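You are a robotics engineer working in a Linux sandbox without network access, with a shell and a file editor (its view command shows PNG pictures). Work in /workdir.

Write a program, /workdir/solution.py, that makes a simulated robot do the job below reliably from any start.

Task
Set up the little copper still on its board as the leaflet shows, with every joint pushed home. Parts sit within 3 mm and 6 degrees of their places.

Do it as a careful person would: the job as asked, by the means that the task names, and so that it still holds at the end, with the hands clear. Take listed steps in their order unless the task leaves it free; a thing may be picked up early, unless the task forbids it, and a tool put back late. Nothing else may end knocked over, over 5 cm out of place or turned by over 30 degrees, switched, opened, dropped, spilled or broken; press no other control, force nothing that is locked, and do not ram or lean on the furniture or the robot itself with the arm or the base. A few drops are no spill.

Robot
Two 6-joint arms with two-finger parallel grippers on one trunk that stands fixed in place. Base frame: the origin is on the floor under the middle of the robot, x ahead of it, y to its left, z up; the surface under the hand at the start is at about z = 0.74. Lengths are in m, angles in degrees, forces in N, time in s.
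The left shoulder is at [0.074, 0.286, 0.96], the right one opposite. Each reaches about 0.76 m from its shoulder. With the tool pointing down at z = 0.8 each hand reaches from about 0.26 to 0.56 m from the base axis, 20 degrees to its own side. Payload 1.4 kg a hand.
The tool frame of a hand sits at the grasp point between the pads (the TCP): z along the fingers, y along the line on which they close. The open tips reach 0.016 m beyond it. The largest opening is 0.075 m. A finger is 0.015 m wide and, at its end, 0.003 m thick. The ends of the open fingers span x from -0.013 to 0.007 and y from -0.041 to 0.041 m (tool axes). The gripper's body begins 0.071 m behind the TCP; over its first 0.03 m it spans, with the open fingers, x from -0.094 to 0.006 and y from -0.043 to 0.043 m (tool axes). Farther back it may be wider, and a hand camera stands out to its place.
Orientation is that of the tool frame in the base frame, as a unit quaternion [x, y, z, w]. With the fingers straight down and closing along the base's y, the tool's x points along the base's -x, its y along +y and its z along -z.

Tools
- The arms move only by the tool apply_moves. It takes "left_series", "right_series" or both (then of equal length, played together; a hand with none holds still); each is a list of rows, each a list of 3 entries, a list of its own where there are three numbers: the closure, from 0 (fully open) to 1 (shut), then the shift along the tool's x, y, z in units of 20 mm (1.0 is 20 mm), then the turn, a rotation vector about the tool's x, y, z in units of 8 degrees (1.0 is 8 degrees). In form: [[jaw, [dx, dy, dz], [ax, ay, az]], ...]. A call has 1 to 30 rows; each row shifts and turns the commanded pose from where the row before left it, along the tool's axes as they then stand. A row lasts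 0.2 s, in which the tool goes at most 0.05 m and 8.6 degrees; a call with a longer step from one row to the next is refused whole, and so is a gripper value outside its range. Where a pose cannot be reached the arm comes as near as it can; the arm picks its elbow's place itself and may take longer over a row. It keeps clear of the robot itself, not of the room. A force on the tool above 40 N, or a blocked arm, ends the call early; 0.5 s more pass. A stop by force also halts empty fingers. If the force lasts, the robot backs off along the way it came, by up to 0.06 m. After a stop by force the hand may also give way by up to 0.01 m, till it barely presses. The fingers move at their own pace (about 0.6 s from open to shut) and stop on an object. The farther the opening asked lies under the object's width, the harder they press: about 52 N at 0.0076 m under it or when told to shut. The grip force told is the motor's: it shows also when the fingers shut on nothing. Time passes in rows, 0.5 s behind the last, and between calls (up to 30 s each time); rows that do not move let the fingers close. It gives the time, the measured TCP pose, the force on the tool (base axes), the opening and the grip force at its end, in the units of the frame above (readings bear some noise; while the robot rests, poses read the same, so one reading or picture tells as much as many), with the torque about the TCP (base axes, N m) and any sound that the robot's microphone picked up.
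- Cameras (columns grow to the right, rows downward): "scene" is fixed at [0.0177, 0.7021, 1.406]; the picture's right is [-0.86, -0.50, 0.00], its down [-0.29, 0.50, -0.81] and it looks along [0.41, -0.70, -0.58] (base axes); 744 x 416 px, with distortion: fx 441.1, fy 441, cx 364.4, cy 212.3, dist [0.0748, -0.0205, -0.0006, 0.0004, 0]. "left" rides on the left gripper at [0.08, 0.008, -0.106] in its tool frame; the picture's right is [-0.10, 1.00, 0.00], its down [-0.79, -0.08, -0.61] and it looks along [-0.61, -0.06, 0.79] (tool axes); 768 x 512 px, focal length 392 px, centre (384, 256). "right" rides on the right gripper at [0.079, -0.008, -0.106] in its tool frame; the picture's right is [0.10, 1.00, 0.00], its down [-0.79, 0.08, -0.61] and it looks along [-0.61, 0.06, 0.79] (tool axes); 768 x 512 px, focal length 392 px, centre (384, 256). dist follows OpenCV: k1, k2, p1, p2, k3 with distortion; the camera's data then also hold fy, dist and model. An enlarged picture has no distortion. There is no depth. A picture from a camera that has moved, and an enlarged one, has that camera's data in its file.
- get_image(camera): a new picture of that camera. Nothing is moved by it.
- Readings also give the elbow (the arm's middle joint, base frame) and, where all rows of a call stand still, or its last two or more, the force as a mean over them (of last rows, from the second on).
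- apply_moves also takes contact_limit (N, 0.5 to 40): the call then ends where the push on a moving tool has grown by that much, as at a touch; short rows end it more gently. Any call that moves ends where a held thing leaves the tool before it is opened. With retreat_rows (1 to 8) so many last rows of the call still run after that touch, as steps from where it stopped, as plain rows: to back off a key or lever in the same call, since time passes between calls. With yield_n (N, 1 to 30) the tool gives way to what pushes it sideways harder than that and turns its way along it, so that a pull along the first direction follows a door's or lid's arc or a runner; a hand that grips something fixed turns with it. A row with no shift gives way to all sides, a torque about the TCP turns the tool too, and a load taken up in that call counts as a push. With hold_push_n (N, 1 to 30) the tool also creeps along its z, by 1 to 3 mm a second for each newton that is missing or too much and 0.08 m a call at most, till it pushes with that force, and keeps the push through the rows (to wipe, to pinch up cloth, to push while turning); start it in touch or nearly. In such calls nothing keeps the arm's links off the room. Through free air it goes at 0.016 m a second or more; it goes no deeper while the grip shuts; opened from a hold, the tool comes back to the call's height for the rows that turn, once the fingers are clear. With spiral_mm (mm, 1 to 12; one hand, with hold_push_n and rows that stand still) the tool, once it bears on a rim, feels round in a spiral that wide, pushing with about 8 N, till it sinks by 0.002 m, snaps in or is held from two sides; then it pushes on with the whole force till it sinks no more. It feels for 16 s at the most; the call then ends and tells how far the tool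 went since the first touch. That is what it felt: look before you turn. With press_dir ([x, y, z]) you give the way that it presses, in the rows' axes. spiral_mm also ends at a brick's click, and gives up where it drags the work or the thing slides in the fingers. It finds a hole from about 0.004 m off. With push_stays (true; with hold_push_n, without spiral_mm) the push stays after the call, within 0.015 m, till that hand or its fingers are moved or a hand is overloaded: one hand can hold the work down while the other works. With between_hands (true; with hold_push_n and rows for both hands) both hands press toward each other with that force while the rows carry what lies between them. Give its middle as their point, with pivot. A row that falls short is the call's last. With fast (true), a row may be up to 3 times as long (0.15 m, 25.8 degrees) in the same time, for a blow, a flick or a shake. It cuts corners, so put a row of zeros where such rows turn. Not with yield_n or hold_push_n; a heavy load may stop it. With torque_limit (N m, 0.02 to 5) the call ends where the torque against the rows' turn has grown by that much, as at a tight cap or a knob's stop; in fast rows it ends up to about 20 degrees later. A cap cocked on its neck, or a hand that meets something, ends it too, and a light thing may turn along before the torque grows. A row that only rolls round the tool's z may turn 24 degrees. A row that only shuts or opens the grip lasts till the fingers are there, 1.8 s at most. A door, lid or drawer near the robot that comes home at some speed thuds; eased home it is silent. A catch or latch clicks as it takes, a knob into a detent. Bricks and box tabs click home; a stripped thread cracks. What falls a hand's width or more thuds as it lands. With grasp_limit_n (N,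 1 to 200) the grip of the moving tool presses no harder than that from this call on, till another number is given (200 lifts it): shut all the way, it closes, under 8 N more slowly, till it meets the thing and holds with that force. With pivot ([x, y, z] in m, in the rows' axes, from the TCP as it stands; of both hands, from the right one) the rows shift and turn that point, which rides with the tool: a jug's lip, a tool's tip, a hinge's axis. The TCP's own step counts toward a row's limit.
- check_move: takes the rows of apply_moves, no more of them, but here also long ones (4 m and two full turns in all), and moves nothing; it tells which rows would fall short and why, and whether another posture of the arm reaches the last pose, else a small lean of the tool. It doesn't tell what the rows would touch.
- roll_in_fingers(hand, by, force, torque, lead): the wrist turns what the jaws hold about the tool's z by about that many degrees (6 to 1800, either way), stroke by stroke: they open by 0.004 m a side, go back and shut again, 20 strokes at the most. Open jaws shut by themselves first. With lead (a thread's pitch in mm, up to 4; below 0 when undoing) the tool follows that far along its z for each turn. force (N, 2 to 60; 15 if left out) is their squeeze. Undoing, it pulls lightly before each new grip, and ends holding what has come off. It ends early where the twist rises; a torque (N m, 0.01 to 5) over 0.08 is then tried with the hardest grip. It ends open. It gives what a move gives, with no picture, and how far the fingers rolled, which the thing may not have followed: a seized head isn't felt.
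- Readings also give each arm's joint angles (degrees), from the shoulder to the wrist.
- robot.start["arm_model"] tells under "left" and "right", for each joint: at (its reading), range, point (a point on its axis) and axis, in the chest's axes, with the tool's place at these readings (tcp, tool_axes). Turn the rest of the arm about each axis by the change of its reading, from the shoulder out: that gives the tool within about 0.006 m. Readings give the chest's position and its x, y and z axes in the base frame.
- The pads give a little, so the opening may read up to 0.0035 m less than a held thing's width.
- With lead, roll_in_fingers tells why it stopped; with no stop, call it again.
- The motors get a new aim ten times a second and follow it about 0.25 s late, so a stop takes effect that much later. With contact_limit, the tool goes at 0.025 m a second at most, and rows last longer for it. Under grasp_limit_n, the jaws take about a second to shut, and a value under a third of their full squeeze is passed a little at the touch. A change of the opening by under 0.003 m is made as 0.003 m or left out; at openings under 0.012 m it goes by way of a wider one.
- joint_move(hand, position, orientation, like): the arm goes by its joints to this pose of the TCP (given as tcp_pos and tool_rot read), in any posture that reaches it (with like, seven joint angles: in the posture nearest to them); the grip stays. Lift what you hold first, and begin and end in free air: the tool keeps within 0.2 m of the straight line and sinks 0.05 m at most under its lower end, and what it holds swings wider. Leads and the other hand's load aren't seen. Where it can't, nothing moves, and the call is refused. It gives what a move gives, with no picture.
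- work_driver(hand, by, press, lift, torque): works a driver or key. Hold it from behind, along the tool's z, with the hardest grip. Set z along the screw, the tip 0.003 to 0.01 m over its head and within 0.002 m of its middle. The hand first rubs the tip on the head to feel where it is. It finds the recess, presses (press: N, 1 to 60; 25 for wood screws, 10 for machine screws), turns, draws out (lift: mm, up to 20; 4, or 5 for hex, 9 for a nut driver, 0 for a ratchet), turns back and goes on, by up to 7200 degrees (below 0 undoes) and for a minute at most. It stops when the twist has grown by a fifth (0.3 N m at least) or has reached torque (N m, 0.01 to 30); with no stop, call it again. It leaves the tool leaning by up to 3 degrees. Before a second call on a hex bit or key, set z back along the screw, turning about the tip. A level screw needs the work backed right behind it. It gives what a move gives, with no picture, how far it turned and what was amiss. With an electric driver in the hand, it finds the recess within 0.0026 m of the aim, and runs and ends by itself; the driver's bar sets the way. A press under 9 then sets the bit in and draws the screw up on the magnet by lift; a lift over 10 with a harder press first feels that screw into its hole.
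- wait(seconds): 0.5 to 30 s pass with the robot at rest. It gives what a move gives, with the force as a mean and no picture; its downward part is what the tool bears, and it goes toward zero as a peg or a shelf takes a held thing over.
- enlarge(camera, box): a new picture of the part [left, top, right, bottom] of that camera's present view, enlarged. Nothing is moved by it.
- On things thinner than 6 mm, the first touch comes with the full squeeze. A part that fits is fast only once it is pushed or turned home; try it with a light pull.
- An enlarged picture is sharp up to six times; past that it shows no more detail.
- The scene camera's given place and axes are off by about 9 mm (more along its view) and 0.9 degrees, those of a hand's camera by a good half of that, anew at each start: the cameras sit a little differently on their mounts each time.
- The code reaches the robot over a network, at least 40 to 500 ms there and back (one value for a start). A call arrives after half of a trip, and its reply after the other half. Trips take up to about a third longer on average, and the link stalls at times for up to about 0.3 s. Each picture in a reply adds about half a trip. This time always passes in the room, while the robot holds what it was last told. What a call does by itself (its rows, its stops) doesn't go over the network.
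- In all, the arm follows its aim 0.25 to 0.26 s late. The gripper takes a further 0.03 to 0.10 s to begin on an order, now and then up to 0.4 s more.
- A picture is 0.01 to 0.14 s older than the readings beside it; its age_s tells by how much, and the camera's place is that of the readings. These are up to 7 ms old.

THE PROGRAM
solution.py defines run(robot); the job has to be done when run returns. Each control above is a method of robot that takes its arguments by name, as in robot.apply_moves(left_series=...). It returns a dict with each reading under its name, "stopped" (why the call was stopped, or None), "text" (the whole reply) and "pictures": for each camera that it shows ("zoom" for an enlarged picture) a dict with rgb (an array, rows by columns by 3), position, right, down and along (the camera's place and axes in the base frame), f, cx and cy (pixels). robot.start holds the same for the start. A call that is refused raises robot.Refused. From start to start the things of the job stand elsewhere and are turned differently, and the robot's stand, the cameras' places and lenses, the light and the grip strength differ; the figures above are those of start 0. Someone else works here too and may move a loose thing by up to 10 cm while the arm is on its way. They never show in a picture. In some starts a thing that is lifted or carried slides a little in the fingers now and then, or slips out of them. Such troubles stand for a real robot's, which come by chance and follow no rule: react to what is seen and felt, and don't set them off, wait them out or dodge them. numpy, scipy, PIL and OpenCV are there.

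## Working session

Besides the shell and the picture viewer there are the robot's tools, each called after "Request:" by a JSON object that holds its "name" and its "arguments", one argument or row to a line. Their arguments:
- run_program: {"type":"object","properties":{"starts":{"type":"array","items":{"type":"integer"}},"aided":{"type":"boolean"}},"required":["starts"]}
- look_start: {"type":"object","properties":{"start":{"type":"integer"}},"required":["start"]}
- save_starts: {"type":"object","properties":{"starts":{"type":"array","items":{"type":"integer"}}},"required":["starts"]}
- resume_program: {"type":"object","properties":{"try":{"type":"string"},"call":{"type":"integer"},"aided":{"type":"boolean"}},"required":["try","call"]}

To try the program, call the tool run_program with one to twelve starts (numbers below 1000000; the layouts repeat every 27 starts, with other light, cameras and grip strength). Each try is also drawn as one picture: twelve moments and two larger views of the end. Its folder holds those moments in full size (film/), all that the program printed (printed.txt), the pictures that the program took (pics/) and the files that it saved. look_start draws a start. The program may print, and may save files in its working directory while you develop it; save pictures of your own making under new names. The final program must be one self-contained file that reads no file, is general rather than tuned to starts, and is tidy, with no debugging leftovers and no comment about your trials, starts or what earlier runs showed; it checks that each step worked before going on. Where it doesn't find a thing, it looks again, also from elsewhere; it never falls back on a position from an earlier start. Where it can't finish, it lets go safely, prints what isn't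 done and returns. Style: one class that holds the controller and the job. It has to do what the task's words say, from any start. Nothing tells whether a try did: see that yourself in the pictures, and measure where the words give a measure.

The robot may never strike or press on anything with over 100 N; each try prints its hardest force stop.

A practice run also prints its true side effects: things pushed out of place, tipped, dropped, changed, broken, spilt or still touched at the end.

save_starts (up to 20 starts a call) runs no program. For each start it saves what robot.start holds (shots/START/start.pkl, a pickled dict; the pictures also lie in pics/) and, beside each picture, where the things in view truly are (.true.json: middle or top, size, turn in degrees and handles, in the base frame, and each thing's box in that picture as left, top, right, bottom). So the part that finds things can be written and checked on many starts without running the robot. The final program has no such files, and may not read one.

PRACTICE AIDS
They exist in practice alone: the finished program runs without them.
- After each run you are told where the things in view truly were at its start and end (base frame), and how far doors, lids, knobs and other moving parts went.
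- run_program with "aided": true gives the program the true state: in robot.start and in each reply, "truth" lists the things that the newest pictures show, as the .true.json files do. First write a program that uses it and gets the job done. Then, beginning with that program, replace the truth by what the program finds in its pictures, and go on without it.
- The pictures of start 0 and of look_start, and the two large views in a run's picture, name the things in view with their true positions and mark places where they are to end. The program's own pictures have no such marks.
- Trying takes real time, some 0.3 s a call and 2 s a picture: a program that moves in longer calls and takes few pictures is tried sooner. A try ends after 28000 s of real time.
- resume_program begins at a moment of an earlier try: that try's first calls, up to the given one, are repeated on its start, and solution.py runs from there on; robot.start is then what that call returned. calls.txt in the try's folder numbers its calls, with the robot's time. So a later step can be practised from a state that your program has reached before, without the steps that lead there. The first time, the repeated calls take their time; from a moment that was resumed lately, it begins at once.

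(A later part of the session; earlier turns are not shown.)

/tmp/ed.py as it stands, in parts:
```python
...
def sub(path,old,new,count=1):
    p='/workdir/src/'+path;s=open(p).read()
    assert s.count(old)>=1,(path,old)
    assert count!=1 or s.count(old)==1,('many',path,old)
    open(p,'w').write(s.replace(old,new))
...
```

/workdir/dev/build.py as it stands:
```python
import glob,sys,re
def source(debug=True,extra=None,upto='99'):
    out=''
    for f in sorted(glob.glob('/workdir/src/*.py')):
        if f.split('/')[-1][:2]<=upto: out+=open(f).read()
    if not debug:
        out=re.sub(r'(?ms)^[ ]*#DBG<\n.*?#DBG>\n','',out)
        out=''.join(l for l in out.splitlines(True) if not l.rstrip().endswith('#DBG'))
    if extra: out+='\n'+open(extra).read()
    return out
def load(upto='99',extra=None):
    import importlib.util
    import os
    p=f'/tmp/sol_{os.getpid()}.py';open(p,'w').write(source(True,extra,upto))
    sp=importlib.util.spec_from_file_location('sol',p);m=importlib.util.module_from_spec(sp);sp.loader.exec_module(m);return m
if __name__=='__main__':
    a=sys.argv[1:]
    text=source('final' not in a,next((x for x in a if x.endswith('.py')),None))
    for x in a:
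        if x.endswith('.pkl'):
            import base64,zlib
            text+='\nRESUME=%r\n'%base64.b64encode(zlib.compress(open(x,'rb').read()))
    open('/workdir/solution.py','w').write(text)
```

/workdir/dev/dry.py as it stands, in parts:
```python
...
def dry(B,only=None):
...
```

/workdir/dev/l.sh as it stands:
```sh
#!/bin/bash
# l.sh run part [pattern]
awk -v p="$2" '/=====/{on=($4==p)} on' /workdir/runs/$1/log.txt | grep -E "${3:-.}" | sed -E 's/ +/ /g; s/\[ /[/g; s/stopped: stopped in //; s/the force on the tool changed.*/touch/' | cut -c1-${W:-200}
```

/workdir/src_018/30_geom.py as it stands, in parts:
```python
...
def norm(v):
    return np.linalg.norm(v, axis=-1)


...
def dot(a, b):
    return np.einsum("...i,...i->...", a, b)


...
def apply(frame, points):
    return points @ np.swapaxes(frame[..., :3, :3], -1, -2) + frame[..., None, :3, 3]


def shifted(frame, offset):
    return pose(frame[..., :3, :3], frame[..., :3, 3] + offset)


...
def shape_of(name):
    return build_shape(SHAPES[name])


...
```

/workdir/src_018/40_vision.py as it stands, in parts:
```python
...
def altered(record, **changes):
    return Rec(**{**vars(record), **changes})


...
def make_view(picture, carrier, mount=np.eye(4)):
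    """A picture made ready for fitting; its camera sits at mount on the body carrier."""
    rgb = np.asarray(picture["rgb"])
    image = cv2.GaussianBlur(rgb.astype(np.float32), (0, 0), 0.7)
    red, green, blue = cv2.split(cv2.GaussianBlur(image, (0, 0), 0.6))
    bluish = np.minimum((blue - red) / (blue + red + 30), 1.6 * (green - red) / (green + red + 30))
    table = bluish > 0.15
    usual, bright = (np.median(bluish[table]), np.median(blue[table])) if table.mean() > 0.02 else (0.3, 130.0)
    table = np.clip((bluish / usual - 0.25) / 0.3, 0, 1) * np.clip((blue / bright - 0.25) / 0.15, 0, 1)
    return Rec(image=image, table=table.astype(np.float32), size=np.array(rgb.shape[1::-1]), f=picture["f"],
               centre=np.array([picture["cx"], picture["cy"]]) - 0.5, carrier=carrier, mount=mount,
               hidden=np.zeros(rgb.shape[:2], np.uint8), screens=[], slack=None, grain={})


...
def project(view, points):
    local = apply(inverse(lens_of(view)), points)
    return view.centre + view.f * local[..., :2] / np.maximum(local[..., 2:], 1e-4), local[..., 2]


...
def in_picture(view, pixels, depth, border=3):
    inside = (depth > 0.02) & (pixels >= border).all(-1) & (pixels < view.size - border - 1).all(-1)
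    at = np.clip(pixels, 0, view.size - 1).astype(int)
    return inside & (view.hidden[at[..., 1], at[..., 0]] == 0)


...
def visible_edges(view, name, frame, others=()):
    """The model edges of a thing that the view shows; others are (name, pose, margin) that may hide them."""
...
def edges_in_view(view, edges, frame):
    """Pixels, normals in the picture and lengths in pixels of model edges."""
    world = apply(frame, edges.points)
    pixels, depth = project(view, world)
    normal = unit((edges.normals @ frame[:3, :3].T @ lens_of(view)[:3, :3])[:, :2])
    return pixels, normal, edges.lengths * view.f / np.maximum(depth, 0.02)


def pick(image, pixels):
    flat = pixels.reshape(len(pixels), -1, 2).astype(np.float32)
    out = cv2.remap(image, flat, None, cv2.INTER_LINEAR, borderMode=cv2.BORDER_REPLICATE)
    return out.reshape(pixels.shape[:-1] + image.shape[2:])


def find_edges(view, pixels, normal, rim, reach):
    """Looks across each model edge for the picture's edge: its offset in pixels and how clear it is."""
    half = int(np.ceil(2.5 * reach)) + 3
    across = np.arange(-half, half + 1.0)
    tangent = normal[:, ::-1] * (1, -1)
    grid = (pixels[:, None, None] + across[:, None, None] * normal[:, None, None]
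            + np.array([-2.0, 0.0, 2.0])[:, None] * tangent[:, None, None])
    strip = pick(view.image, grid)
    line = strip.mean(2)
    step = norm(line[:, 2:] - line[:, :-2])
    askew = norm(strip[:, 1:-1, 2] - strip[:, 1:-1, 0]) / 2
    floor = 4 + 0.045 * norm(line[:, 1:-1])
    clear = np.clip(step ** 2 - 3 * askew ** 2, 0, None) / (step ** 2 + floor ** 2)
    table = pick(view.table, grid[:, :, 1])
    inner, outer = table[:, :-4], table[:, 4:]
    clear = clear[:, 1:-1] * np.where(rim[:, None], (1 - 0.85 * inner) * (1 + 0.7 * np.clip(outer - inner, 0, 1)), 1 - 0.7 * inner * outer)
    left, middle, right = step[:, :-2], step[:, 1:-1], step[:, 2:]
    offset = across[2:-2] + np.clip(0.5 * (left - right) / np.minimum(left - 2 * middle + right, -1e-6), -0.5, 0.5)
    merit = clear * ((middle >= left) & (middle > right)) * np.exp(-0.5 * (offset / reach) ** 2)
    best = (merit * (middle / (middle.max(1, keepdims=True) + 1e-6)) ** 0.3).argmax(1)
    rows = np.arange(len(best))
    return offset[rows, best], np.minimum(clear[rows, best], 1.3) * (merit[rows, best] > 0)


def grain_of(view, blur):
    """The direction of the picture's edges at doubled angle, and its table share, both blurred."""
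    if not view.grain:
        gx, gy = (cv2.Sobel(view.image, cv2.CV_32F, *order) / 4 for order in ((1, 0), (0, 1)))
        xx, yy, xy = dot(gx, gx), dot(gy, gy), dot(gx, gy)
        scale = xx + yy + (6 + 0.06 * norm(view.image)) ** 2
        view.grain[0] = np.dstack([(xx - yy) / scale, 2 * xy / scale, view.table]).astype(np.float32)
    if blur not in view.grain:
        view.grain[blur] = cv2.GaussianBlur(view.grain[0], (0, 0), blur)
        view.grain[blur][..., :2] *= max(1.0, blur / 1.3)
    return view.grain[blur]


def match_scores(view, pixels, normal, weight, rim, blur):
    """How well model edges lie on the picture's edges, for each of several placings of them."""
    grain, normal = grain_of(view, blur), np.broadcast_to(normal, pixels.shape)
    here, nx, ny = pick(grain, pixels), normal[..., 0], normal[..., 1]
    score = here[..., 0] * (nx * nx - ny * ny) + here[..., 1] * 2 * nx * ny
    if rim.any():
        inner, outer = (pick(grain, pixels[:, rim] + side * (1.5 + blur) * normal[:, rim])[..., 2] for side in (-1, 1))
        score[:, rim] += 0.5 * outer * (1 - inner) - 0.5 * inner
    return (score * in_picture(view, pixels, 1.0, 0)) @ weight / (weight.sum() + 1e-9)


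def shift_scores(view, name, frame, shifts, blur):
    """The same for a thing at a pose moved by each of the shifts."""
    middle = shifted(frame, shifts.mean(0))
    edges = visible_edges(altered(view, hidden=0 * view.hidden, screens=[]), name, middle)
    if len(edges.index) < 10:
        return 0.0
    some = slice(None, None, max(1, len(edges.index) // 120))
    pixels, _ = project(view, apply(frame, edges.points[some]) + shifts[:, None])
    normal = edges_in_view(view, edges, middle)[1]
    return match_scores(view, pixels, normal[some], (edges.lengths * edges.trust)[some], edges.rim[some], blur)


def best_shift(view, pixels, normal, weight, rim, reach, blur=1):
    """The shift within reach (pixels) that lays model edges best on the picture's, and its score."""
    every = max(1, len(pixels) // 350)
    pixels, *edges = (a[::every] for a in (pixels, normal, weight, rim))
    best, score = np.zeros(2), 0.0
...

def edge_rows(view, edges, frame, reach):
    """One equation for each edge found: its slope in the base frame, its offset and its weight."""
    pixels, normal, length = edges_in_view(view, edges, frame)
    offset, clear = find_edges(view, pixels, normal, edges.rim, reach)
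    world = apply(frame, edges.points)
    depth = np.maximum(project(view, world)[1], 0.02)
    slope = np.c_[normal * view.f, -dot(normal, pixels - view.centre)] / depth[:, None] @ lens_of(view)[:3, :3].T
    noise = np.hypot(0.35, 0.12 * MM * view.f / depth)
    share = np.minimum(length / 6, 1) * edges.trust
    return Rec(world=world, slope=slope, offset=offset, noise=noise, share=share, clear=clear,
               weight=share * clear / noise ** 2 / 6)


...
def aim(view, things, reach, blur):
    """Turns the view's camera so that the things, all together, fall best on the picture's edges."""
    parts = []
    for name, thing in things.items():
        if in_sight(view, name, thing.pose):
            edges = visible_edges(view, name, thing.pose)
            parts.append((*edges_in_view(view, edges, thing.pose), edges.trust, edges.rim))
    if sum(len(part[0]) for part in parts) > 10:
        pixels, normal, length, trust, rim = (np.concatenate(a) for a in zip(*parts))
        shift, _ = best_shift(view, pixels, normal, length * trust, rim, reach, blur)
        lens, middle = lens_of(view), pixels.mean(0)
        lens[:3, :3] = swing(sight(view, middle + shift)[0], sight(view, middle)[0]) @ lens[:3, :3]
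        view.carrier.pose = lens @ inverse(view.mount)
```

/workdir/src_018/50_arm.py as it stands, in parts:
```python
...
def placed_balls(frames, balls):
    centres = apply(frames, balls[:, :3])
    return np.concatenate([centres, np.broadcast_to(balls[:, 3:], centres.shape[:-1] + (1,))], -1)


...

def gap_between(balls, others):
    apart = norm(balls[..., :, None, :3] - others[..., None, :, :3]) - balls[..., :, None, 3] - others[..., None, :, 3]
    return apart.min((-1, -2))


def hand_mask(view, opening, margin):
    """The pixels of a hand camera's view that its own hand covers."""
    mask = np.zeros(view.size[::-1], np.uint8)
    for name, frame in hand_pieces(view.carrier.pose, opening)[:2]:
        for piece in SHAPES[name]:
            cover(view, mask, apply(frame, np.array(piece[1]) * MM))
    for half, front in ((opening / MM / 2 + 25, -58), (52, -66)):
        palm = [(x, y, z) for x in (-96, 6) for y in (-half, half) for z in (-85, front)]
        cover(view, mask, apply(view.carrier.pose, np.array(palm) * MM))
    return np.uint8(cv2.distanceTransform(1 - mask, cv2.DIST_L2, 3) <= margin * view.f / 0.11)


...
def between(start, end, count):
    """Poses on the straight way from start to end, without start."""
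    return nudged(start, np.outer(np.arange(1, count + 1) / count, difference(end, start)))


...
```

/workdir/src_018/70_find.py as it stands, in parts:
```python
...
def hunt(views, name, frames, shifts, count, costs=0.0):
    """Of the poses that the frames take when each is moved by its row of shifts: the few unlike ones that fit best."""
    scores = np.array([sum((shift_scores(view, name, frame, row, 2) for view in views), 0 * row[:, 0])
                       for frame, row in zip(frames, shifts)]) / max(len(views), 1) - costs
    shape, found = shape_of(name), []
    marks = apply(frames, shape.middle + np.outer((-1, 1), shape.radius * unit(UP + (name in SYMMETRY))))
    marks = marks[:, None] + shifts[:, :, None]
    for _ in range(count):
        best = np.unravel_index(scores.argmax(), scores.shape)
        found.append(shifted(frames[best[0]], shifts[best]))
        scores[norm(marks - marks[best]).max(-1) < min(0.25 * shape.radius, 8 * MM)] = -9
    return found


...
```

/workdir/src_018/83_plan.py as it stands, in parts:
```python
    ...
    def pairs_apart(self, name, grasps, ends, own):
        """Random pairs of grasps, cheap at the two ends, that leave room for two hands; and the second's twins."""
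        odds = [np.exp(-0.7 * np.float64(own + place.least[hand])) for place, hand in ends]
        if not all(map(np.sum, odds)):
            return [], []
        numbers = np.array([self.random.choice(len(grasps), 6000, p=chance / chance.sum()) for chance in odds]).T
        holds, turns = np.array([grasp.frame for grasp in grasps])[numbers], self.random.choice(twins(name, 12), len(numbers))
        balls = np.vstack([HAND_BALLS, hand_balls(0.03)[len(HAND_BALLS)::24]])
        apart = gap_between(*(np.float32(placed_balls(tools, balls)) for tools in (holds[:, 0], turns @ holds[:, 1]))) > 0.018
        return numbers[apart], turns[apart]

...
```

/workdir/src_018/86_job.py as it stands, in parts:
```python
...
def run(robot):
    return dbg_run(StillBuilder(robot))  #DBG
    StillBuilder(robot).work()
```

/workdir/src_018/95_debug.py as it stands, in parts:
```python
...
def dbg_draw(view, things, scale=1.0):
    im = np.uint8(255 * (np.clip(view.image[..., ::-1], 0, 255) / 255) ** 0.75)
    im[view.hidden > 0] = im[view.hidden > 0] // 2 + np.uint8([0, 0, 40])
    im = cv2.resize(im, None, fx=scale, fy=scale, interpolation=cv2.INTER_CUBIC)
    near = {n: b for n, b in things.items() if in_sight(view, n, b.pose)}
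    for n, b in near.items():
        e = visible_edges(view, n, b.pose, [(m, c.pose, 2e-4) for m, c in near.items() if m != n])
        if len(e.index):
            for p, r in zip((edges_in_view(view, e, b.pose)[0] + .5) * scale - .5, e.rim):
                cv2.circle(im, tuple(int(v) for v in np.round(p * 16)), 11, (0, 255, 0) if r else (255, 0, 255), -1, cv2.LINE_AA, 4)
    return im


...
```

```bash
cd /workdir; free -m; dmesg 2>/dev/null | grep -i "oom\|killed" | tail -5 | cut -c1-200; ls runs | grep 018; tail -3 runs/018_start5/log.txt | cut -c1-200; cat runs/018_start5/printed.txt | tail -5; ls runs/018_start6 2>/dev/null | head; ps aux --sort=-rss | head -5 | cut -c1-160
```

```text
               total        used        free      shared  buff/cache   available
Mem:            3984         324        3713          13         140        3660
Swap:              0           0           0
018_start1
018_start10
018_start12
018_start13
018_start14
018_start15
018_start18
018_start3
018_start4
018_start5
018_start6
018_start9
[2 3s] mount left 0.7265968125460877 [ 3.58 -5.39 -1.59 -6.64 -2.09  8.37]
[27 49s] mount right 0.8122632913740261 [-0.8   1.13  2.31 -0.54  2.38 -4.39]
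[50 92s] finds sieve 0.58(0) burne 0.53(0) furna 0.50(0) boile 0.49(0) pipe  0.47(0) worm 0.45(0) tub 0.43(0) cup 0.40(0) dome 0.39(0) therm 0.38(0) pipe  0.35(0) block 0.35(0) stand 0.31(0) pipe  0.2
log.txt
pics
printed.txt
solution.py
USER       PID %CPU %MEM    VSZ   RSS TTY      STAT START   TIME COMMAND
root         1  0.4  0.3  67572 14792 ?        S<Ll Dec26   1:35 /process_api --firecracker-init --addr 0.0.0.0:2024 --max-ws-buffer-size 32768 --block-local-co
agent    21906  0.0  0.1   7112  4216 ?        R    04:56   0:00 ps aux --sort=-rss
agent      447  0.0  0.0   6184  3452 ?        Ss   Dec26   0:00 bash /dev/fd/3
```

```bash
cd /workdir/dev; cat > e_tmp.py <<'E'
from ed import *
sub('40_vision.py','''    return Rec(image=image, table=table.astype(np.float32), size''','''    return Rec(image=np.uint16(image * 256), table=table.astype(np.float32), size''')
sub('40_vision.py','screens=[], slack=None, grain={})','screens=[], slack=None)')
sub('40_vision.py','    strip = pick(view.image, grid)\n','    strip = pick(view.image, grid) / np.float32(256)\n')
between('40_vision.py','def grain_of(view, blur):','def edge_rows(','''def grain_of(view, blur):
    """The direction of the picture's edges at doubled angle, and its table share, both blurred."""
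    image = view.image / np.float32(256)
    gx, gy = (cv2.Sobel(image, cv2.CV_32F, *order) / 4 for order in ((1, 0), (0, 1)))
    xx, yy, xy = dot(gx, gx), dot(gy, gy), dot(gx, gy)
    scale = (xx + yy + (6 + 0.06 * np.sqrt(dot(image, image))) ** 2) / max(1.0, blur / 1.3)
    return Rec(blur=blur, image=cv2.GaussianBlur(np.dstack([(xx - yy) / scale, 2 * xy / scale, view.table]), (0, 0), blur))


def match_scores(view, grain, pixels, normal, weight, rim):
    """How well model edges lie on the picture's edges, for each of several placings of them."""
    here, normal = pick(grain.image, pixels), np.broadcast_to(normal, pixels.shape)
    nx, ny = normal[..., 0], normal[..., 1]
    score = here[..., 0] * (nx * nx - ny * ny) + here[..., 1] * 2 * nx * ny
    if rim.any():
        inner, outer = (pick(grain.image, pixels[:, rim] + side * (1.5 + grain.blur) * normal[:, rim])[..., 2] for side in (-1, 1))
        score[:, rim] += 0.5 * outer * (1 - inner) - 0.5 * inner
    return (score * in_picture(view, pixels, 1.0, 0)) @ weight / (weight.sum() + 1e-9)


def shift_scores(view, name, frames, shifts):
    """The same for a thing at each of the frames, moved by each in its row of shifts."""
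    grain, scores = grain_of(view, 2), np.zeros(shifts.shape[:2])
    bare = altered(view, hidden=0 * view.hidden, screens=[])
    for frame, row, score in zip(frames, shifts, scores):
        middle = shifted(frame, row.mean(0))
        edges = visible_edges(bare, name, middle)
        if len(edges.index) >= 10:
            some = slice(None, None, max(1, len(edges.index) // 120))
            pixels, _ = project(view, apply(frame, edges.points[some]) + row[:, None])
            normal = edges_in_view(view, edges, middle)[1]
            score[:] = match_scores(view, grain, pixels, normal[some], (edges.lengths * edges.trust)[some], edges.rim[some])
    return scores


def best_shift(view, pixels, normal, weight, rim, reach, blur):
    """The shift within reach (pixels) that lays model edges best on the picture's."""
    every = max(1, len(pixels) // 350)
    pixels, *edges = (a[::every] for a in (pixels, normal, weight, rim))
    best = np.zeros(2)
    for blur in sorted({blur, min(blur, 2), 1}, reverse=True):
        span = np.arange(-int(reach / blur + 1), int(reach / blur + 1) + 1) * float(blur)
        shifts = np.stack(np.meshgrid(span, span), -1).reshape(-1, 2)
        shifts = shifts[norm(shifts) <= reach + blur]
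        scores = match_scores(view, grain_of(view, blur), pixels + best + shifts[:, None], *edges)
        best, reach = best + shifts[(scores - 0.03 * (norm(shifts) / (reach + blur)) ** 2).argmax()], 1.5 * blur
    return best


''')
sub('40_vision.py','shift, _ = best_shift(','shift = best_shift(')
between('70_find.py','    scores = np.array([sum((shift_scores','    shape, found = shape_of(name), []','''    scores = sum((shift_scores(view, name, frames, shifts) / len(views) for view in views), np.zeros(shifts.shape[:2])) - costs
''')
between('50_arm.py','def gap_between(balls, others):','def hand_mask(','''def gap_between(balls, others):
    """The least gap between each set of balls and the matching set of others."""
    gap = np.inf
    for ball in np.moveaxis(others[..., None, :], -3, 0):
        offset = balls[..., :3] - ball[..., :3]
        gap = np.minimum(gap, (np.sqrt(dot(offset, offset)) - balls[..., 3] - ball[..., 3]).min(-1))
    return gap


''')
sub('83_plan.py','gap_between(*(np.float32(placed_balls(tools, balls)) for tools in (holds[:, 0], turns @ holds[:, 1]))) > 0.018','gap_between(placed_balls(holds[:, 0], balls), placed_balls(turns @ holds[:, 1], balls)) > 0.018')
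sub('95_debug.py','np.clip(view.image[..., ::-1], 0, 255) / 255','view.image[..., ::-1] / np.float32(65280)')
E
python3 e_tmp.py; python3 t_mem.py 017_start19 53 | head -6;  /usr/bin/env python3 - <<'E'
import subprocess,resource,time
t=time.time();print(subprocess.run('python3 dry.py 11',shell=True,capture_output=True,text=True).stdout,resource.getrusage(resource.RUSAGE_CHILDREN).ru_maxrss/1024)
E
```

```text
import 85/85 MB
survey 223/223 MB 6s
find_board 227/256 MB 14s
find_bulk 248/256 MB 30s
find_things 248/256 MB 30s
barred_parts 219/256 MB 44s
11 ok 87s prm3s; prm3s; neck rH9.5; neck rH8.6; prm4s; prm4s
 180.09765625
```

```bash
cd /workdir; python3 dev/build.py; rm -rf src_018 src_019 runs/018_*; cp -r src src_019; (while true; do free -m | awk '/Mem/{print $3}'; sleep 10; done > /tmp/mem.txt 2>&1 &) 
```

```text
(no output)
```

Request:
{"name": "run_program", "arguments": {
  "starts": [6,12,1,3,4,5,9,10,13,14],
  "aided": true
}}

```text
start 6: the program ran to its end; ended at 1302 s after 857 calls; force stops 0; side effects: none; picture: runs/019_start6/film.png
truly, at the start (base frame, m): still board middle [0.397, 0.16, 0.754], turned -172.0 degrees; spirit burner middle [0.512, 0.47, 0.758], turned 137.0 degrees; iron furnace middle [0.337, 0.345, 0.766], turned 0.0 degrees; copper boiler middle [0.533, 0.334, 0.778], turned -81.0 degrees; herb sieve middle [0.61, 0.517, 0.756], turned 75.0 degrees; copper dome middle [0.483, 0.586, 0.77], turned -57.0 degrees; tasting cup middle [0.507, -0.362, 0.761], turned -134.0 degrees; tub stand middle [0.613, 0.069, 0.772], turned -50.0 degrees; cooling tub middle [0.551, -0.059, 0.778], turned -87.0 degrees; copper worm middle [0.322, -0.175, 0.781], turned -55.0 degrees; swan neck middle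 [0.494, -0.182, 0.782], turned 175.0 degrees; thermometer middle [0.741, -0.068, 0.752], turned -163.0 degrees; thermometer holder middle [0.38, -0.275, 0.749], turned -90.0 degrees; pipe holder middle [0.494, -0.182, 0.759], turned 175.0 degrees
truly, at the end (base frame, m): still board middle [0.397, 0.16, 0.754], turned -172.0 degrees; iron furnace middle [0.462, 0.168, 0.784], turned -28.0 degrees; copper boiler middle [0.462, 0.169, 0.838], turned -102.0 degrees; copper dome middle [0.463, 0.169, 0.898], turned -118.0 degrees; tasting cup middle [0.333, 0.152, 0.779], turned -67.0 degrees; tub stand middle [0.334, 0.151, 0.79], turned 8.0 degrees; cooling tub middle [0.334, 0.152, 0.852], turned -48.0 degrees; copper worm middle [0.334, 0.152, 0.867], turned -26.0 degrees; swan neck middle [0.398, 0.161, 0.932], turned -172.0 degrees; thermometer middle [0.757, -0.031, 0.755], turned 107.0 degrees
Not done: thermometer not in place (no grasp takes the thermometer to its place).
advance the fingers met something on their way to the stand; advance the fingers met something on their way to the thermometer; advance the thermometer has slid in the fingers; advance the fingers met something on their way to the thermometer; advance the fingers met something on their way to the thermometer; advance the fingers did not close on the thermometer as they should; advance the thermometer is not where it was; advance no grasp takes the thermometer to its place; advance no grasp takes the thermometer to its place; advance no grasp takes the thermometer to its place; advance no grasp takes the thermometer to its place; advance no grasp takes the thermometer to its place; build no g

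start 12: the program ran to its end; ended at 1432 s after 896 calls; force stops 0; side effects: none; picture: runs/019_start12/film.png
truly, at the start (base frame, m): still board middle [0.518, -0.049, 0.754], turned 1.0 degrees; spirit burner middle [0.74, 0.385, 0.758], turned 133.0 degrees; iron furnace middle [0.31, 0.161, 0.766], turned -163.0 degrees; copper boiler middle [0.565, 0.295, 0.778], turned -63.0 degrees; herb sieve middle [0.437, 0.134, 0.756], turned 174.0 degrees; copper dome middle [0.371, 0.355, 0.77], turned -118.0 degrees; tasting cup middle [0.476, -0.353, 0.761], turned -79.0 degrees; tub stand middle [0.664, -0.237, 0.772], turned 159.0 degrees; cooling tub middle [0.536, 0.09, 0.778], turned -146.0 degrees; copper worm middle [0.305, -0.305, 0.781], turned -102.0 degrees; swan neck middle [0.473, -0.276, 0.782], turned -172.0 degrees; thermometer middle [0.318, -0.02, 0.752], turned 177.0 degrees; thermometer holder middle [0.38, -0.375, 0.749], turned -90.0 degrees; pipe holder middle [0.473, -0.275, 0.759], turned -172.0 degrees
truly, at the end (base frame, m): still board middle [0.519, -0.05, 0.754], turned 1.0 degrees; spirit burner middle [0.453, -0.051, 0.775], turned 92.0 degrees; iron furnace middle [0.454, -0.05, 0.784], turned 170.0 degrees; copper boiler middle [0.454, -0.052, 0.838], turned -101.0 degrees; copper dome middle [0.455, -0.052, 0.898], turned -166.0 degrees; tasting cup middle [0.584, -0.048, 0.779], turned -45.0 degrees; tub stand middle [0.584, -0.048, 0.79], turned -179.0 degrees; cooling tub middle [0.585, -0.049, 0.852], turned -162.0 degrees; copper worm middle [0.585, -0.049, 0.867], turned -70.0 degrees; swan neck middle [0.521, -0.05, 0.932], turned 1.0 degrees; thermometer middle [0.478, -0.051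, 0.968], turned 156.0 degrees; thermometer holder middle [0.38, -0.375, 0.749], turned -90.0 degrees
The still is set up.
advance the fingers met something on their way to the burner; advance the fingers met something on their way to the burner; advance the fingers met something on their way to the burner; advance the fingers met something on their way to the burner; advance the fingers met something on their way to the burner; advance the fingers met something on their way to the burner; advance the left hand did not get to its place; advance the burner does not sit as it should

start 1: the program ran to its end; ended at 1087 s after 737 calls; force stops 0; side effects: none; picture: runs/019_start1/film.png
truly, at the start (base frame, m): still board middle [0.342, -0.17, 0.754], turned -160.0 degrees; spirit burner middle [0.31, 0.025, 0.758], turned -140.0 degrees; iron furnace middle [0.397, 0.144, 0.766], turned 142.0 degrees; copper boiler middle [0.56, 0.101, 0.778], turned 169.0 degrees; herb sieve middle [0.43, 0.359, 0.756], turned -110.0 degrees; copper dome middle [0.263, 0.286, 0.77], turned 156.0 degrees; tasting cup middle [0.509, -0.457, 0.761], turned -114.0 degrees; tub stand middle [0.369, -0.571, 0.772], turned -7.0 degrees; cooling tub middle [0.561, -0.038, 0.778], turned 158.0 degrees; copper worm middle [0.555, -0.186, 0.781], turned 70.0 degrees; swan neck middle [0.335, -0.386, 0.782], turned 169.0 degrees; thermometer middle [0.548, -0.539, 0.752], turned -169.0 degrees; pipe holder middle [0.336, -0.386, 0.759], turned 169.0 degrees; thermometer holder middle [0.33, -0.475, 0.749], turned -90.0 degrees
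truly, at the end (base frame, m): still board middle [0.342, -0.17, 0.754], turned -160.0 degrees; spirit burner middle [0.404, -0.147, 0.775], turned -172.0 degrees; iron furnace middle [0.404, -0.147, 0.784], turned 122.0 degrees; copper boiler middle [0.405, -0.147, 0.838], turned 136.0 degrees; copper dome middle [0.405, -0.147, 0.898], turned 107.0 degrees; tasting cup middle [0.282, -0.194, 0.779], turned -72.0 degrees; tub stand middle [0.282, -0.193, 0.79], turned 21.0 degrees; cooling tub middle [0.283, -0.193, 0.852], turned 161.0 degrees; copper worm middle [0.283, -0.193, 0.867], turned 84.0 degrees; swan neck middle [0.343, -0.17, 0.932], turned -159.0 degrees; thermometer middle [0.384, -0.155, 0.968], turned -121.0 degrees; thermometer holder middle [0.33, -0.475, 0.749], turned -90.0 degrees; pipe holder middle [0.336, -0.386, 0.759], turned 169.0 degrees
The still is set up.
advance the dome has slid in the fingers; advance the dome has slid in the fingers

start 3: the program ran to its end; ended at 1142 s after 711 calls; force stops 0; side effects: none; picture: runs/019_start3/film.png
truly, at the start (base frame, m): still board middle [0.456, -0.073, 0.754], turned -95.0 degrees; spirit burner middle [0.293, 0.051, 0.758], turned -105.0 degrees; iron furnace middle [0.392, 0.176, 0.766], turned -16.0 degrees; copper boiler middle [0.542, 0.174, 0.778], turned -112.0 degrees; herb sieve middle [0.318, 0.371, 0.756], turned -45.0 degrees; copper dome middle [0.586, 0.025, 0.77], turned -74.0 degrees; tasting cup middle [0.332, -0.234, 0.761], turned -103.0 degrees; tub stand middle [0.48, -0.261, 0.772], turned 12.0 degrees; cooling tub middle [0.591, -0.116, 0.778], turned -93.0 degrees; copper worm middle [0.667, -0.473, 0.781], turned -22.0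 degrees; swan neck middle [0.436, -0.396, 0.782], turned -172.0 degrees; thermometer middle [0.338, -0.316, 0.752], turned 32.0 degrees; pipe holder middle [0.436, -0.396, 0.759], turned -172.0 degrees; thermometer holder middle [0.38, -0.475, 0.749], turned -90.0 degrees
truly, at the end (base frame, m): still board middle [0.456, -0.073, 0.754], turned -95.0 degrees; spirit burner middle [0.462, -0.008, 0.775], turned -124.0 degrees; iron furnace middle [0.463, -0.009, 0.784], turned -36.0 degrees; copper boiler middle [0.463, -0.009, 0.838], turned -136.0 degrees; copper dome middle [0.463, -0.008, 0.898], turned -91.0 degrees; tasting cup middle [0.451, -0.137, 0.779], turned -94.0 degrees; tub stand middle [0.45, -0.137, 0.79], turned 85.0 degrees; cooling tub middle [0.451, -0.136, 0.852], turned -86.0 degrees; copper worm middle [0.451, -0.136, 0.867], turned 18.0 degrees; swan neck middle [0.457, -0.073, 0.932], turned -95.0 degrees; thermometer middle [0.461, -0.029, 0.968], turned 66.0 degrees; thermometer holder middle [0.38, -0.475, 0.749], turned -90.0 degrees; pipe holder middle [0.436, -0.396, 0.759], turned -172.0 degrees
The still is set up.
advance the burner has slid in the fingers

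start 4: the program ran to its end; ended at 1172 s after 785 calls; force stops 0; side effects: none; picture: runs/019_start4/film.png
truly, at the start (base frame, m): still board middle [0.417, -0.097, 0.754], turned 95.0 degrees; spirit burner middle [0.552, -0.015, 0.758], turned 89.0 degrees; iron furnace middle [0.478, 0.136, 0.766], turned -73.0 degrees; copper boiler middle [0.474, 0.293, 0.778], turned 70.0 degrees; herb sieve middle [0.403, 0.448, 0.756], turned -143.0 degrees; copper dome middle [0.333, 0.236, 0.77], turned -33.0 degrees; tasting cup middle [0.509, -0.297, 0.761], turned -126.0 degrees; tub stand middle [0.633, -0.308, 0.772], turned -19.0 degrees; cooling tub middle [0.459, -0.573, 0.778], turned 141.0 degrees; copper worm middle [0.349, -0.28, 0.781], turned -165.0 degrees; swan neck middle [0.513, -0.412, 0.782], turned -168.0 degrees; thermometer middle [0.276, -0.44, 0.752], turned 66.0 degrees; thermometer holder middle [0.38, -0.475, 0.749], turned -90.0 degrees; pipe holder middle [0.514, -0.412, 0.759], turned -168.0 degrees
truly, at the end (base frame, m): still board middle [0.417, -0.097, 0.754], turned 95.0 degrees; spirit burner middle [0.424, -0.161, 0.775], turned 81.0 degrees; iron furnace middle [0.423, -0.161, 0.784], turned -111.0 degrees; copper boiler middle [0.424, -0.162, 0.838], turned 27.0 degrees; copper dome middle [0.425, -0.161, 0.898], turned -88.0 degrees; tasting cup middle [0.412, -0.032, 0.779], turned -87.0 degrees; tub stand middle [0.412, -0.032, 0.79], turned 95.0 degrees; cooling tub middle [0.412, -0.031, 0.852], turned -152.0 degrees; copper worm middle [0.412, -0.031, 0.867], turned -131.0 degrees; swan neck middle [0.418, -0.096, 0.932], turned 96.0 degrees; thermometer middle [0.423, -0.139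, 0.968], turned 150.0 degrees; thermometer holder middle [0.38, -0.475, 0.749], turned -90.0 degrees
The still is set up.
advance the boiler slipped out of the left hand

start 5: the program ran to its end; ended at 1154 s after 749 calls; force stops 0; side effects: none; picture: runs/019_start5/film.png
truly, at the start (base frame, m): still board middle [0.43, -0.038, 0.754], turned -75.0 degrees; spirit burner middle [0.216, -0.014, 0.758], turned -88.0 degrees; iron furnace middle [0.297, 0.289, 0.766], turned 166.0 degrees; copper boiler middle [0.417, 0.506, 0.778], turned -78.0 degrees; herb sieve middle [0.399, 0.179, 0.756], turned 20.0 degrees; copper dome middle [0.435, 0.329, 0.77], turned 55.0 degrees; tasting cup middle [0.374, -0.519, 0.761], turned 75.0 degrees; tub stand middle [0.238, -0.297, 0.772], turned -97.0 degrees; cooling tub middle [0.404, -0.244, 0.778], turned 101.0 degrees; copper worm middle [0.292, -0.488, 0.781], turned 160.0 degrees; swan neck middle [0.44, -0.373, 0.782], turned 162.0 degrees; thermometer middle [0.205, -0.197, 0.752], turned 62.0 degrees; thermometer holder middle [0.28, -0.425, 0.749], turned -90.0 degrees; pipe holder middle [0.441, -0.373, 0.759], turned 162.0 degrees
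truly, at the end (base frame, m): still board middle [0.43, -0.038, 0.754], turned -75.0 degrees; spirit burner middle [0.413, 0.025, 0.775], turned -100.0 degrees; iron furnace middle [0.413, 0.026, 0.784], turned 133.0 degrees; copper boiler middle [0.413, 0.026, 0.838], turned -144.0 degrees; copper dome middle [0.413, 0.025, 0.898], turned 15.0 degrees; tasting cup middle [0.447, -0.101, 0.779], turned 133.0 degrees; tub stand middle [0.448, -0.101, 0.79], turned -75.0 degrees; cooling tub middle [0.448, -0.1, 0.852], turned 123.0 degrees; copper worm middle [0.448, -0.101, 0.867], turned -140.0 degrees; swan neck middle [0.431, -0.038, 0.932], turned -74.0 degrees; thermometer middle [0.419, 0.004, 0.968], turned -179.0 degrees; thermometer holder middle [0.28, -0.425, 0.749], turned -90.0 degrees; pipe holder middle [0.441, -0.373, 0.759], turned 162.0 degrees
The still is set up.
advance the burner slipped out of the left hand

start 9: the program ran to its end; ended at 1202 s after 753 calls; force stops 0; side effects: none; picture: runs/019_start9/film.png
truly, at the start (base frame, m): still board middle [0.471, 0.024, 0.754], turned 93.0 degrees; spirit burner middle [0.374, 0.258, 0.758], turned -58.0 degrees; iron furnace middle [0.293, 0.142, 0.766], turned 149.0 degrees; copper boiler middle [0.57, 0.45, 0.778], turned 121.0 degrees; herb sieve middle [0.383, 0.46, 0.756], turned 177.0 degrees; copper dome middle [0.417, 0.354, 0.77], turned 118.0 degrees; tasting cup middle [0.469, -0.523, 0.761], turned -150.0 degrees; tub stand middle [0.274, -0.535, 0.772], turned 79.0 degrees; cooling tub middle [0.53, -0.214, 0.778], turned -118.0 degrees; copper worm middle [0.487, -0.342, 0.781], turned 115.0 degrees; swan neck middle [0.311, -0.329, 0.782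], turned 152.0 degrees; thermometer middle [0.397, -0.446, 0.752], turned -57.0 degrees; pipe holder middle [0.311, -0.329, 0.759], turned 152.0 degrees; thermometer holder middle [0.33, -0.425, 0.749], turned -90.0 degrees
truly, at the end (base frame, m): still board middle [0.471, 0.024, 0.754], turned 93.0 degrees; spirit burner middle [0.473, -0.041, 0.775], turned -88.0 degrees; iron furnace middle [0.475, -0.041, 0.784], turned 121.0 degrees; copper boiler middle [0.475, -0.041, 0.838], turned 63.0 degrees; copper dome middle [0.475, -0.041, 0.898], turned 73.0 degrees; tasting cup middle [0.468, 0.09, 0.779], turned -76.0 degrees; tub stand middle [0.468, 0.09, 0.79], turned -87.0 degrees; cooling tub middle [0.467, 0.09, 0.852], turned -87.0 degrees; copper worm middle [0.468, 0.09, 0.867], turned 161.0 degrees; swan neck middle [0.471, 0.025, 0.932], turned 93.0 degrees; thermometer middle [0.474, -0.019, 0.968], turned 1.0 degrees; thermometer holder middle [0.33, -0.425, 0.749], turned -90.0 degrees; pipe holder middle [0.311, -0.329, 0.759], turned 153.0 degrees
The still is set up.
advance the sieve is not where it was

start 10: the program ran to its end; ended at 1175 s after 832 calls; force stops 0; side effects: none; picture: runs/019_start10/film.png
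truly, at the start (base frame, m): still board middle [0.337, -0.113, 0.754], turned 72.0 degrees; spirit burner middle [0.499, 0.052, 0.758], turned 32.0 degrees; iron furnace middle [0.422, 0.186, 0.766], turned 155.0 degrees; copper boiler middle [0.621, 0.184, 0.778], turned -83.0 degrees; herb sieve middle [0.286, 0.177, 0.756], turned -112.0 degrees; copper dome middle [0.554, 0.293, 0.77], turned 89.0 degrees; tasting cup middle [0.552, -0.387, 0.761], turned -164.0 degrees; tub stand middle [0.61, -0.609, 0.772], turned -66.0 degrees; cooling tub middle [0.505, -0.21, 0.778], turned -166.0 degrees; copper worm middle [0.225, -0.468, 0.781], turned 101.0 degrees; swan neck middle [0.321, -0.343, 0.782], turned -150.0 degrees; thermometer middle [0.395, -0.583, 0.752], turned 86.0 degrees; pipe holder middle [0.322, -0.343, 0.759], turned -150.0 degrees; thermometer holder middle [0.33, -0.525, 0.749], turned -90.0 degrees
truly, at the end (base frame, m): still board middle [0.338, -0.113, 0.754], turned 72.0 degrees; spirit burner middle [0.317, -0.176, 0.775], turned 3.0 degrees; iron furnace middle [0.318, -0.175, 0.784], turned 105.0 degrees; copper boiler middle [0.318, -0.176, 0.838], turned -136.0 degrees; copper dome middle [0.319, -0.176, 0.898], turned 35.0 degrees; tasting cup middle [0.359, -0.051, 0.779], turned -114.0 degrees; tub stand middle [0.359, -0.051, 0.79], turned 72.0 degrees; cooling tub middle [0.36, -0.051, 0.852], turned -141.0 degrees; copper worm middle [0.36, -0.051, 0.867], turned -169.0 degrees; swan neck middle [0.339, -0.113, 0.932], turned 72.0 degrees; thermometer middle [0.326, -0.154, 0.968], turned 157.0 degrees; thermometer holder middle [0.33, -0.525, 0.749], turned -90.0 degrees; pipe holder middle [0.322, -0.343, 0.759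], turned -150.0 degrees
The still is set up.
advance the neck does not go into its place

start 13: the program ran to its end; ended at 1074 s after 667 calls; force stops 0; side effects: none; picture: runs/019_start13/film.png
truly, at the start (base frame, m): still board middle [0.411, 0.003, 0.754], turned -152.0 degrees; spirit burner middle [0.348, 0.193, 0.758], turned 35.0 degrees; iron furnace middle [0.335, 0.308, 0.766], turned -8.0 degrees; copper boiler middle [0.544, 0.224, 0.778], turned -97.0 degrees; herb sieve middle [0.502, 0.527, 0.756], turned 55.0 degrees; copper dome middle [0.518, 0.362, 0.77], turned 37.0 degrees; tasting cup middle [0.65, -0.312, 0.761], turned -7.0 degrees; tub stand middle [0.545, -0.183, 0.772], turned 13.0 degrees; cooling tub middle [0.452, -0.493, 0.778], turned 159.0 degrees; copper worm middle [0.304, -0.213, 0.781], turned -50.0 degrees; swan neck middle [0.449, -0.279, 0.782], turned -171.0 degrees; thermometer middle [0.391, -0.164, 0.752], turned 116.0 degrees; thermometer holder middle [0.38, -0.375, 0.749], turned -90.0 degrees; pipe holder middle [0.45, -0.279, 0.759], turned -171.0 degrees; leaflet middle [0.747, 0.052, 0.873], turned -96.0 degrees
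truly, at the end (base frame, m): still board middle [0.412, 0.003, 0.754], turned -152.0 degrees; spirit burner middle [0.468, 0.034, 0.775], turned 27.0 degrees; iron furnace middle [0.469, 0.034, 0.784], turned -37.0 degrees; copper boiler middle [0.468, 0.035, 0.838], turned -118.0 degrees; copper dome middle [0.468, 0.035, 0.898], turned -8.0 degrees; tasting cup middle [0.355, -0.028, 0.779], turned 35.0 degrees; tub stand middle [0.354, -0.028, 0.79], turned 28.0 degrees; cooling tub middle [0.354, -0.029, 0.852], turned -137.0 degrees; copper worm middle [0.353, -0.028, 0.867], turned -27.0 degrees; swan neck middle [0.41, 0.003, 0.932], turned -151.0 degrees; thermometer middle [0.449, 0.025, 0.968], turned 136.0 degrees; thermometer holder middle [0.38, -0.375, 0.749], turned -90.0 degrees
The still is set up.

start 14: the program ran to its end; ended at 1414 s after 770 calls; force stops 0; side effects: none; picture: runs/019_start14/film.png
truly, at the start (base frame, m): still board middle [0.38, -0.13, 0.754], turned -89.0 degrees; spirit burner middle [0.386, 0.375, 0.758], turned -119.0 degrees; iron furnace middle [0.446, 0.251, 0.766], turned -1.0 degrees; copper boiler middle [0.513, 0.119, 0.778], turned -81.0 degrees; herb sieve middle [0.201, 0.35, 0.756], turned -59.0 degrees; copper dome middle [0.211, 0.229, 0.77], turned -155.0 degrees; tasting cup middle [0.313, -0.349, 0.761], turned -167.0 degrees; tub stand middle [0.22, -0.154, 0.772], turned 22.0 degrees; cooling tub middle [0.544, -0.235, 0.778], turned -69.0 degrees; copper worm middle [0.193, -0.446, 0.781], turned -43.0 degrees; swan neck middle [0.353, -0.455, 0.782], turned 171.0 degrees; thermometer middle [0.472, -0.376, 0.752], turned -87.0 degrees; pipe holder middle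 [0.354, -0.455, 0.759], turned 171.0 degrees; thermometer holder middle [0.28, -0.525, 0.749], turned -90.0 degrees; leaflet middle [0.725, -0.209, 0.873], turned -89.0 degrees
truly, at the end (base frame, m): still board middle [0.38, -0.13, 0.754], turned -89.0 degrees; iron furnace middle [0.379, -0.065, 0.784], turned -49.0 degrees; copper boiler middle [0.379, -0.065, 0.838], turned -110.0 degrees; copper dome middle [0.379, -0.065, 0.898], turned 76.0 degrees; tasting cup middle [0.38, -0.195, 0.779], turned -107.0 degrees; tub stand middle [0.381, -0.195, 0.79], turned 91.0 degrees; cooling tub middle [0.382, -0.195, 0.852], turned -55.0 degrees; copper worm middle [0.382, -0.195, 0.867], turned 18.0 degrees; swan neck middle [0.381, -0.13, 0.932], turned -89.0 degrees; thermometer middle [0.38, -0.086, 0.968], turned -40.0 degrees; thermometer holder middle [0.28, -0.525, 0.749], turned -90.0 degrees; pipe holder middle [0.354, -0.455, 0.759], turned 171.0 degrees
Not done: furnace, boiler, dome, neck, thermometer not in place.
advance the cup slipped out of the right hand; advance the furnace slipped out of the left hand
```

```bash
cd /workdir/dev; sort -n /tmp/mem.txt | tail -1; pkill -f "free -m"; tail -22 ../runs/019_start14/log.txt | sed -E 's/ +/ /g; s/\[ /[/g' | cut -c1-210; W=250 ./l.sh 019_start6 thermometer "plan|TROUBLE|call|gripped|REFOUND|pads" | head -30
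```

```text
2772
[760 1382s] look 106 ['left', 'right'] bloc:107/0.82 pipe:452/0.93 worm:270/0.69 dome:617/0.83 boil:70/0.91 tub:1205/0.85 ther:1803/0.93 neck:876/0.76
[760 1382s] left surprise [-0.13 -0.18 -0.1 ] [-0.02 0.01 0.01] F [1.1 -0.2 0.8] w 0.0
[760 1382s] right surprise [-0.12 0.37 0.12] [-0.06 0.07 -0.11] F [-2.5 -1. -1.4] w 41.6
[760 1382s] on seat thermometer len 1803 0.93@-0.1 0.93@-0.1 0.26@4.1 0.35@10.7 0.22@12.3 [0.52 0.04 -0.05 -0.07 0.19 0.05]
[760 1382s] released off [0.52 0.04 -0.05] [-0.07 0.19 -0.13] TRUE(760) thermometer rel [-43.99 0.77] z [216. 240.] tilt 0 yaw -40.0 est [-43.98 0.79] lean 0.2
[762 1390s] sag None [0.52 -0.57 0.19 0.02 -0.39 -0.1 ]
[764 1398s] sag None [-0.14 0.15 0.2 0.02 0.16 0.47]
[768 1398s] look 107 ['left', 'right'] boar:920/0.90 bloc:273/0.80 stan:1621/0.85 pipe:1027/0.95 worm:774/0.50 cup:395/0.62 dome:2927/0.67 boil:1431/0.76 tub:3368/0.75 furn:535/0.53 ther:969/0.70 neck:2017/0.80
[768 1398s] left surprise [0.2 1.02 -0.23] [0.06 -0.12 0.06] F [0.6 1.4 0.9] w 0.0
[768 1398s] right surprise [-0.26 -0.83 0.05] [0.03 -0.09 -0.03] F [1. 1.2 1. ] w 0.0
[768 1398s] on seat cup len 267 0.62@1.0 0.75@4.8 0.59@4.9 [-1.89 0.37 4.81 2.26 0.84 -0.04]
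[768 1398s] on seat burner len 0 0.00@0.0 0.00@3.5 0.00@7.0 [0. 0. 0. 0. 0. 0.]
[768 1398s] on seat stand len 1641 0.83@-0.3 0.83@-0.2 0.84@-0.2 0.47@7.9 [0.11 -0.46 -0.22 -0.2 0.06 -0.01]
[768 1398s] on seat furnace len 637 0.51@1.7 0.64@5.0 0.61@6.8 [-1.43 0.78 4.97 -0.11 1.45 0.02]
[768 1398s] on seat tub len 3576 0.76@0.3 0.60@0.8 0.59@0.8 0.36@1.7 [0.18 -0.09 0.32 0.19 -0.05 -2.32]
[768 1398s] on seat boiler len 1309 0.79@0.6 0.83@0.5 0.81@0.6 0.47@1.8 [-0.13 -0.23 0.53 -0.32 -0.45 -1.6 ]
[768 1398s] on seat worm len 777 0.51@-0.3 0.51@-0.3 0.50@-0.2 0.18@14.6 [0. 0.3 -0.33 -0.24 -0.02 0.02]
[768 1398s] on seat sieve len 0 0.00@0.0 0.00@3.5 0.00@7.0 0.00@10.5 0.00@14.0 0.00@17.5 [0. 0. 0. 0. 0. 0.]
[768 1398s] on seat dome len 2941 0.67@0.1 0.68@0.1 0.18@4.1 0.24@8.1 [0.64 -0.26 0.07 0.02 0.07 -2.22]
[768 1398s] on seat neck len 2023 0.78@0.1 0.79@0.2 0.40@7.5 0.37@12.3 0.36@12.1 [0.04 0.21 0.15 -0.15 0.21 -0.22]
[768 1398s] on seat thermometer len 969 0.71@0.2 0.72@0.2 0.36@11.4 0.35@11.3 0.36@11.5 [-0.12 0.33 0.17 0.09 0.69 -0.02]
[770 1414s] end; real 1345 s, cpu 226 s
[660 945s] ===== thermometer (resume at call 660)
[660 945s] plan thermometer right seat cost 6.35 grasp [-6. 0. 22.] w 28 pad [-3. 0. 15.] tilt 55 q [19. 84. 28. 12. 91. 1.] -> [51. 32. 77. 15. 93. 2.] goal [0.44 0.17 0.96] lean 0
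[670 968s] call apply_moves {'contact_limit': 8} row 2 (right hand): touch
[671 969s] call apply_moves {'contact_limit': 8} row 3 (right hand): touch
[671 969s] TROUBLE advance the fingers met something on their way to the thermometer
[672 971s] plan thermometer right seat cost 6.83 grasp [0. 0. 21.] w 30 pad [-3. 0. 15.] tilt 55 q [19. 92. 13. 18. 91. 1.] -> [51. 33. 75. 15. 93. 2.] goal [0.44 0.17 0.96] lean 0
[679 981s] call apply_moves {'contact_limit': 8} row 4 (right hand): touch
[685 989s] gripped thermometer width 28.4 of 30.0 [2.85 1.21 4.07 7.21 -14.02 -3.61]
[687 991s] on the pads [-3. 0. 15.] -> [2.49 0.22 15.68]
[691 999s] call apply_moves {'contact_limit': 8} row 11 (right hand): touch
[695 1004s] TROUBLE advance the thermometer has slid in the fingers
[696 1006s] plan thermometer right seat cost 8.66 grasp [-6. 0. 22.] w 28 pad [-3. 0. 15.] tilt 55 q [19. 85. 26. 12. 91. 1.] -> [51. 31. 78. 15. 93. 2.] goal [0.44 0.17 0.96] lean 0
[706 1021s] call apply_moves {'contact_limit': 8} row 2 (right hand): touch
[707 1022s] call apply_moves {'contact_limit': 8} row 5 (right hand): touch
[707 1022s] TROUBLE advance the fingers met something on their way to the thermometer
[708 1025s] plan thermometer right seat cost 10.06 grasp [-6. 0. 22.] w 28 pad [-3. 0. 12.] tilt 55 q [17. 92. 13. 19. 81. -6.] -> [51. 32. 77. 15. 93. 2.] goal [0.44 0.17 0.96] lean 0
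[717 1037s] call apply_moves {'contact_limit': 8} row 4 (right hand): touch
[718 1038s] TROUBLE advance the fingers met something on their way to the thermometer
[720 1048s] plan thermometer right seat cost 11.22 grasp [-6. 0. 22.] w 28 pad [-3. 0. 15.] tilt 55 q [21. 91. 13. 20. 101. 8.] -> [51. 31. 78. 15. 93. 2.] goal [0.44 0.17 0.96] lean 0
[731 1067s] gripped thermometer width 0.0 of 27.5 [1. 0.74 3.49 6.71 -1.09 -3.94]
[732 1068s] TROUBLE advance the fingers did not close on the thermometer as they should
[733 1070s] plan thermometer right seat cost 12.78 grasp [-6. 0. 22.] w 28 pad [-3. 0. 12.] tilt 55 q [17. 92. 13. 19. 81. -6.] -> [51. 32. 77. 15. 93. 2.] goal [0.44 0.17 0.96] lean 0
[737 1076s] TROUBLE advance the thermometer is not where it was
[760 1110s] REFOUND thermometer [781.08 -18.78 756.29] lean 90 TRUE(760) thermometer rel [-329.91 239.24] z [-6. 36.] tilt 90 yaw 107.0 est [-342.09 238.93] lean 90.3
[760 1110s] TROUBLE advance no grasp takes the thermometer to its place
[785 1148s] REFOUND thermometer [780.57 -18.52 755.93] lean 90 TRUE(785) thermometer rel [-329.91 239.24] z [-6. 36.] tilt 90 yaw 107.0 est [-341.9 238.34] lean 89.9
[785 1148s] TROUBLE advance no grasp takes the thermometer to its place
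[808 1188s] REFOUND thermometer [780.65 -18.98 755.51] lean 90 TRUE(808) thermometer rel [-329.91 239.24] z [-6. 36.] tilt 90 yaw 107.0 est [-340.91 240.69] lean 90.2
[808 1188s] TROUBLE advance no grasp takes the thermometer to its place
[832 1233s] REFOUND thermometer [780.83 -18.09 754.92] lean 89 TRUE(832) thermometer rel [-329.91 239.24] z [-6. 36.] tilt 90 yaw 107.0 est [-342.31 237.53] lean 89.1
```

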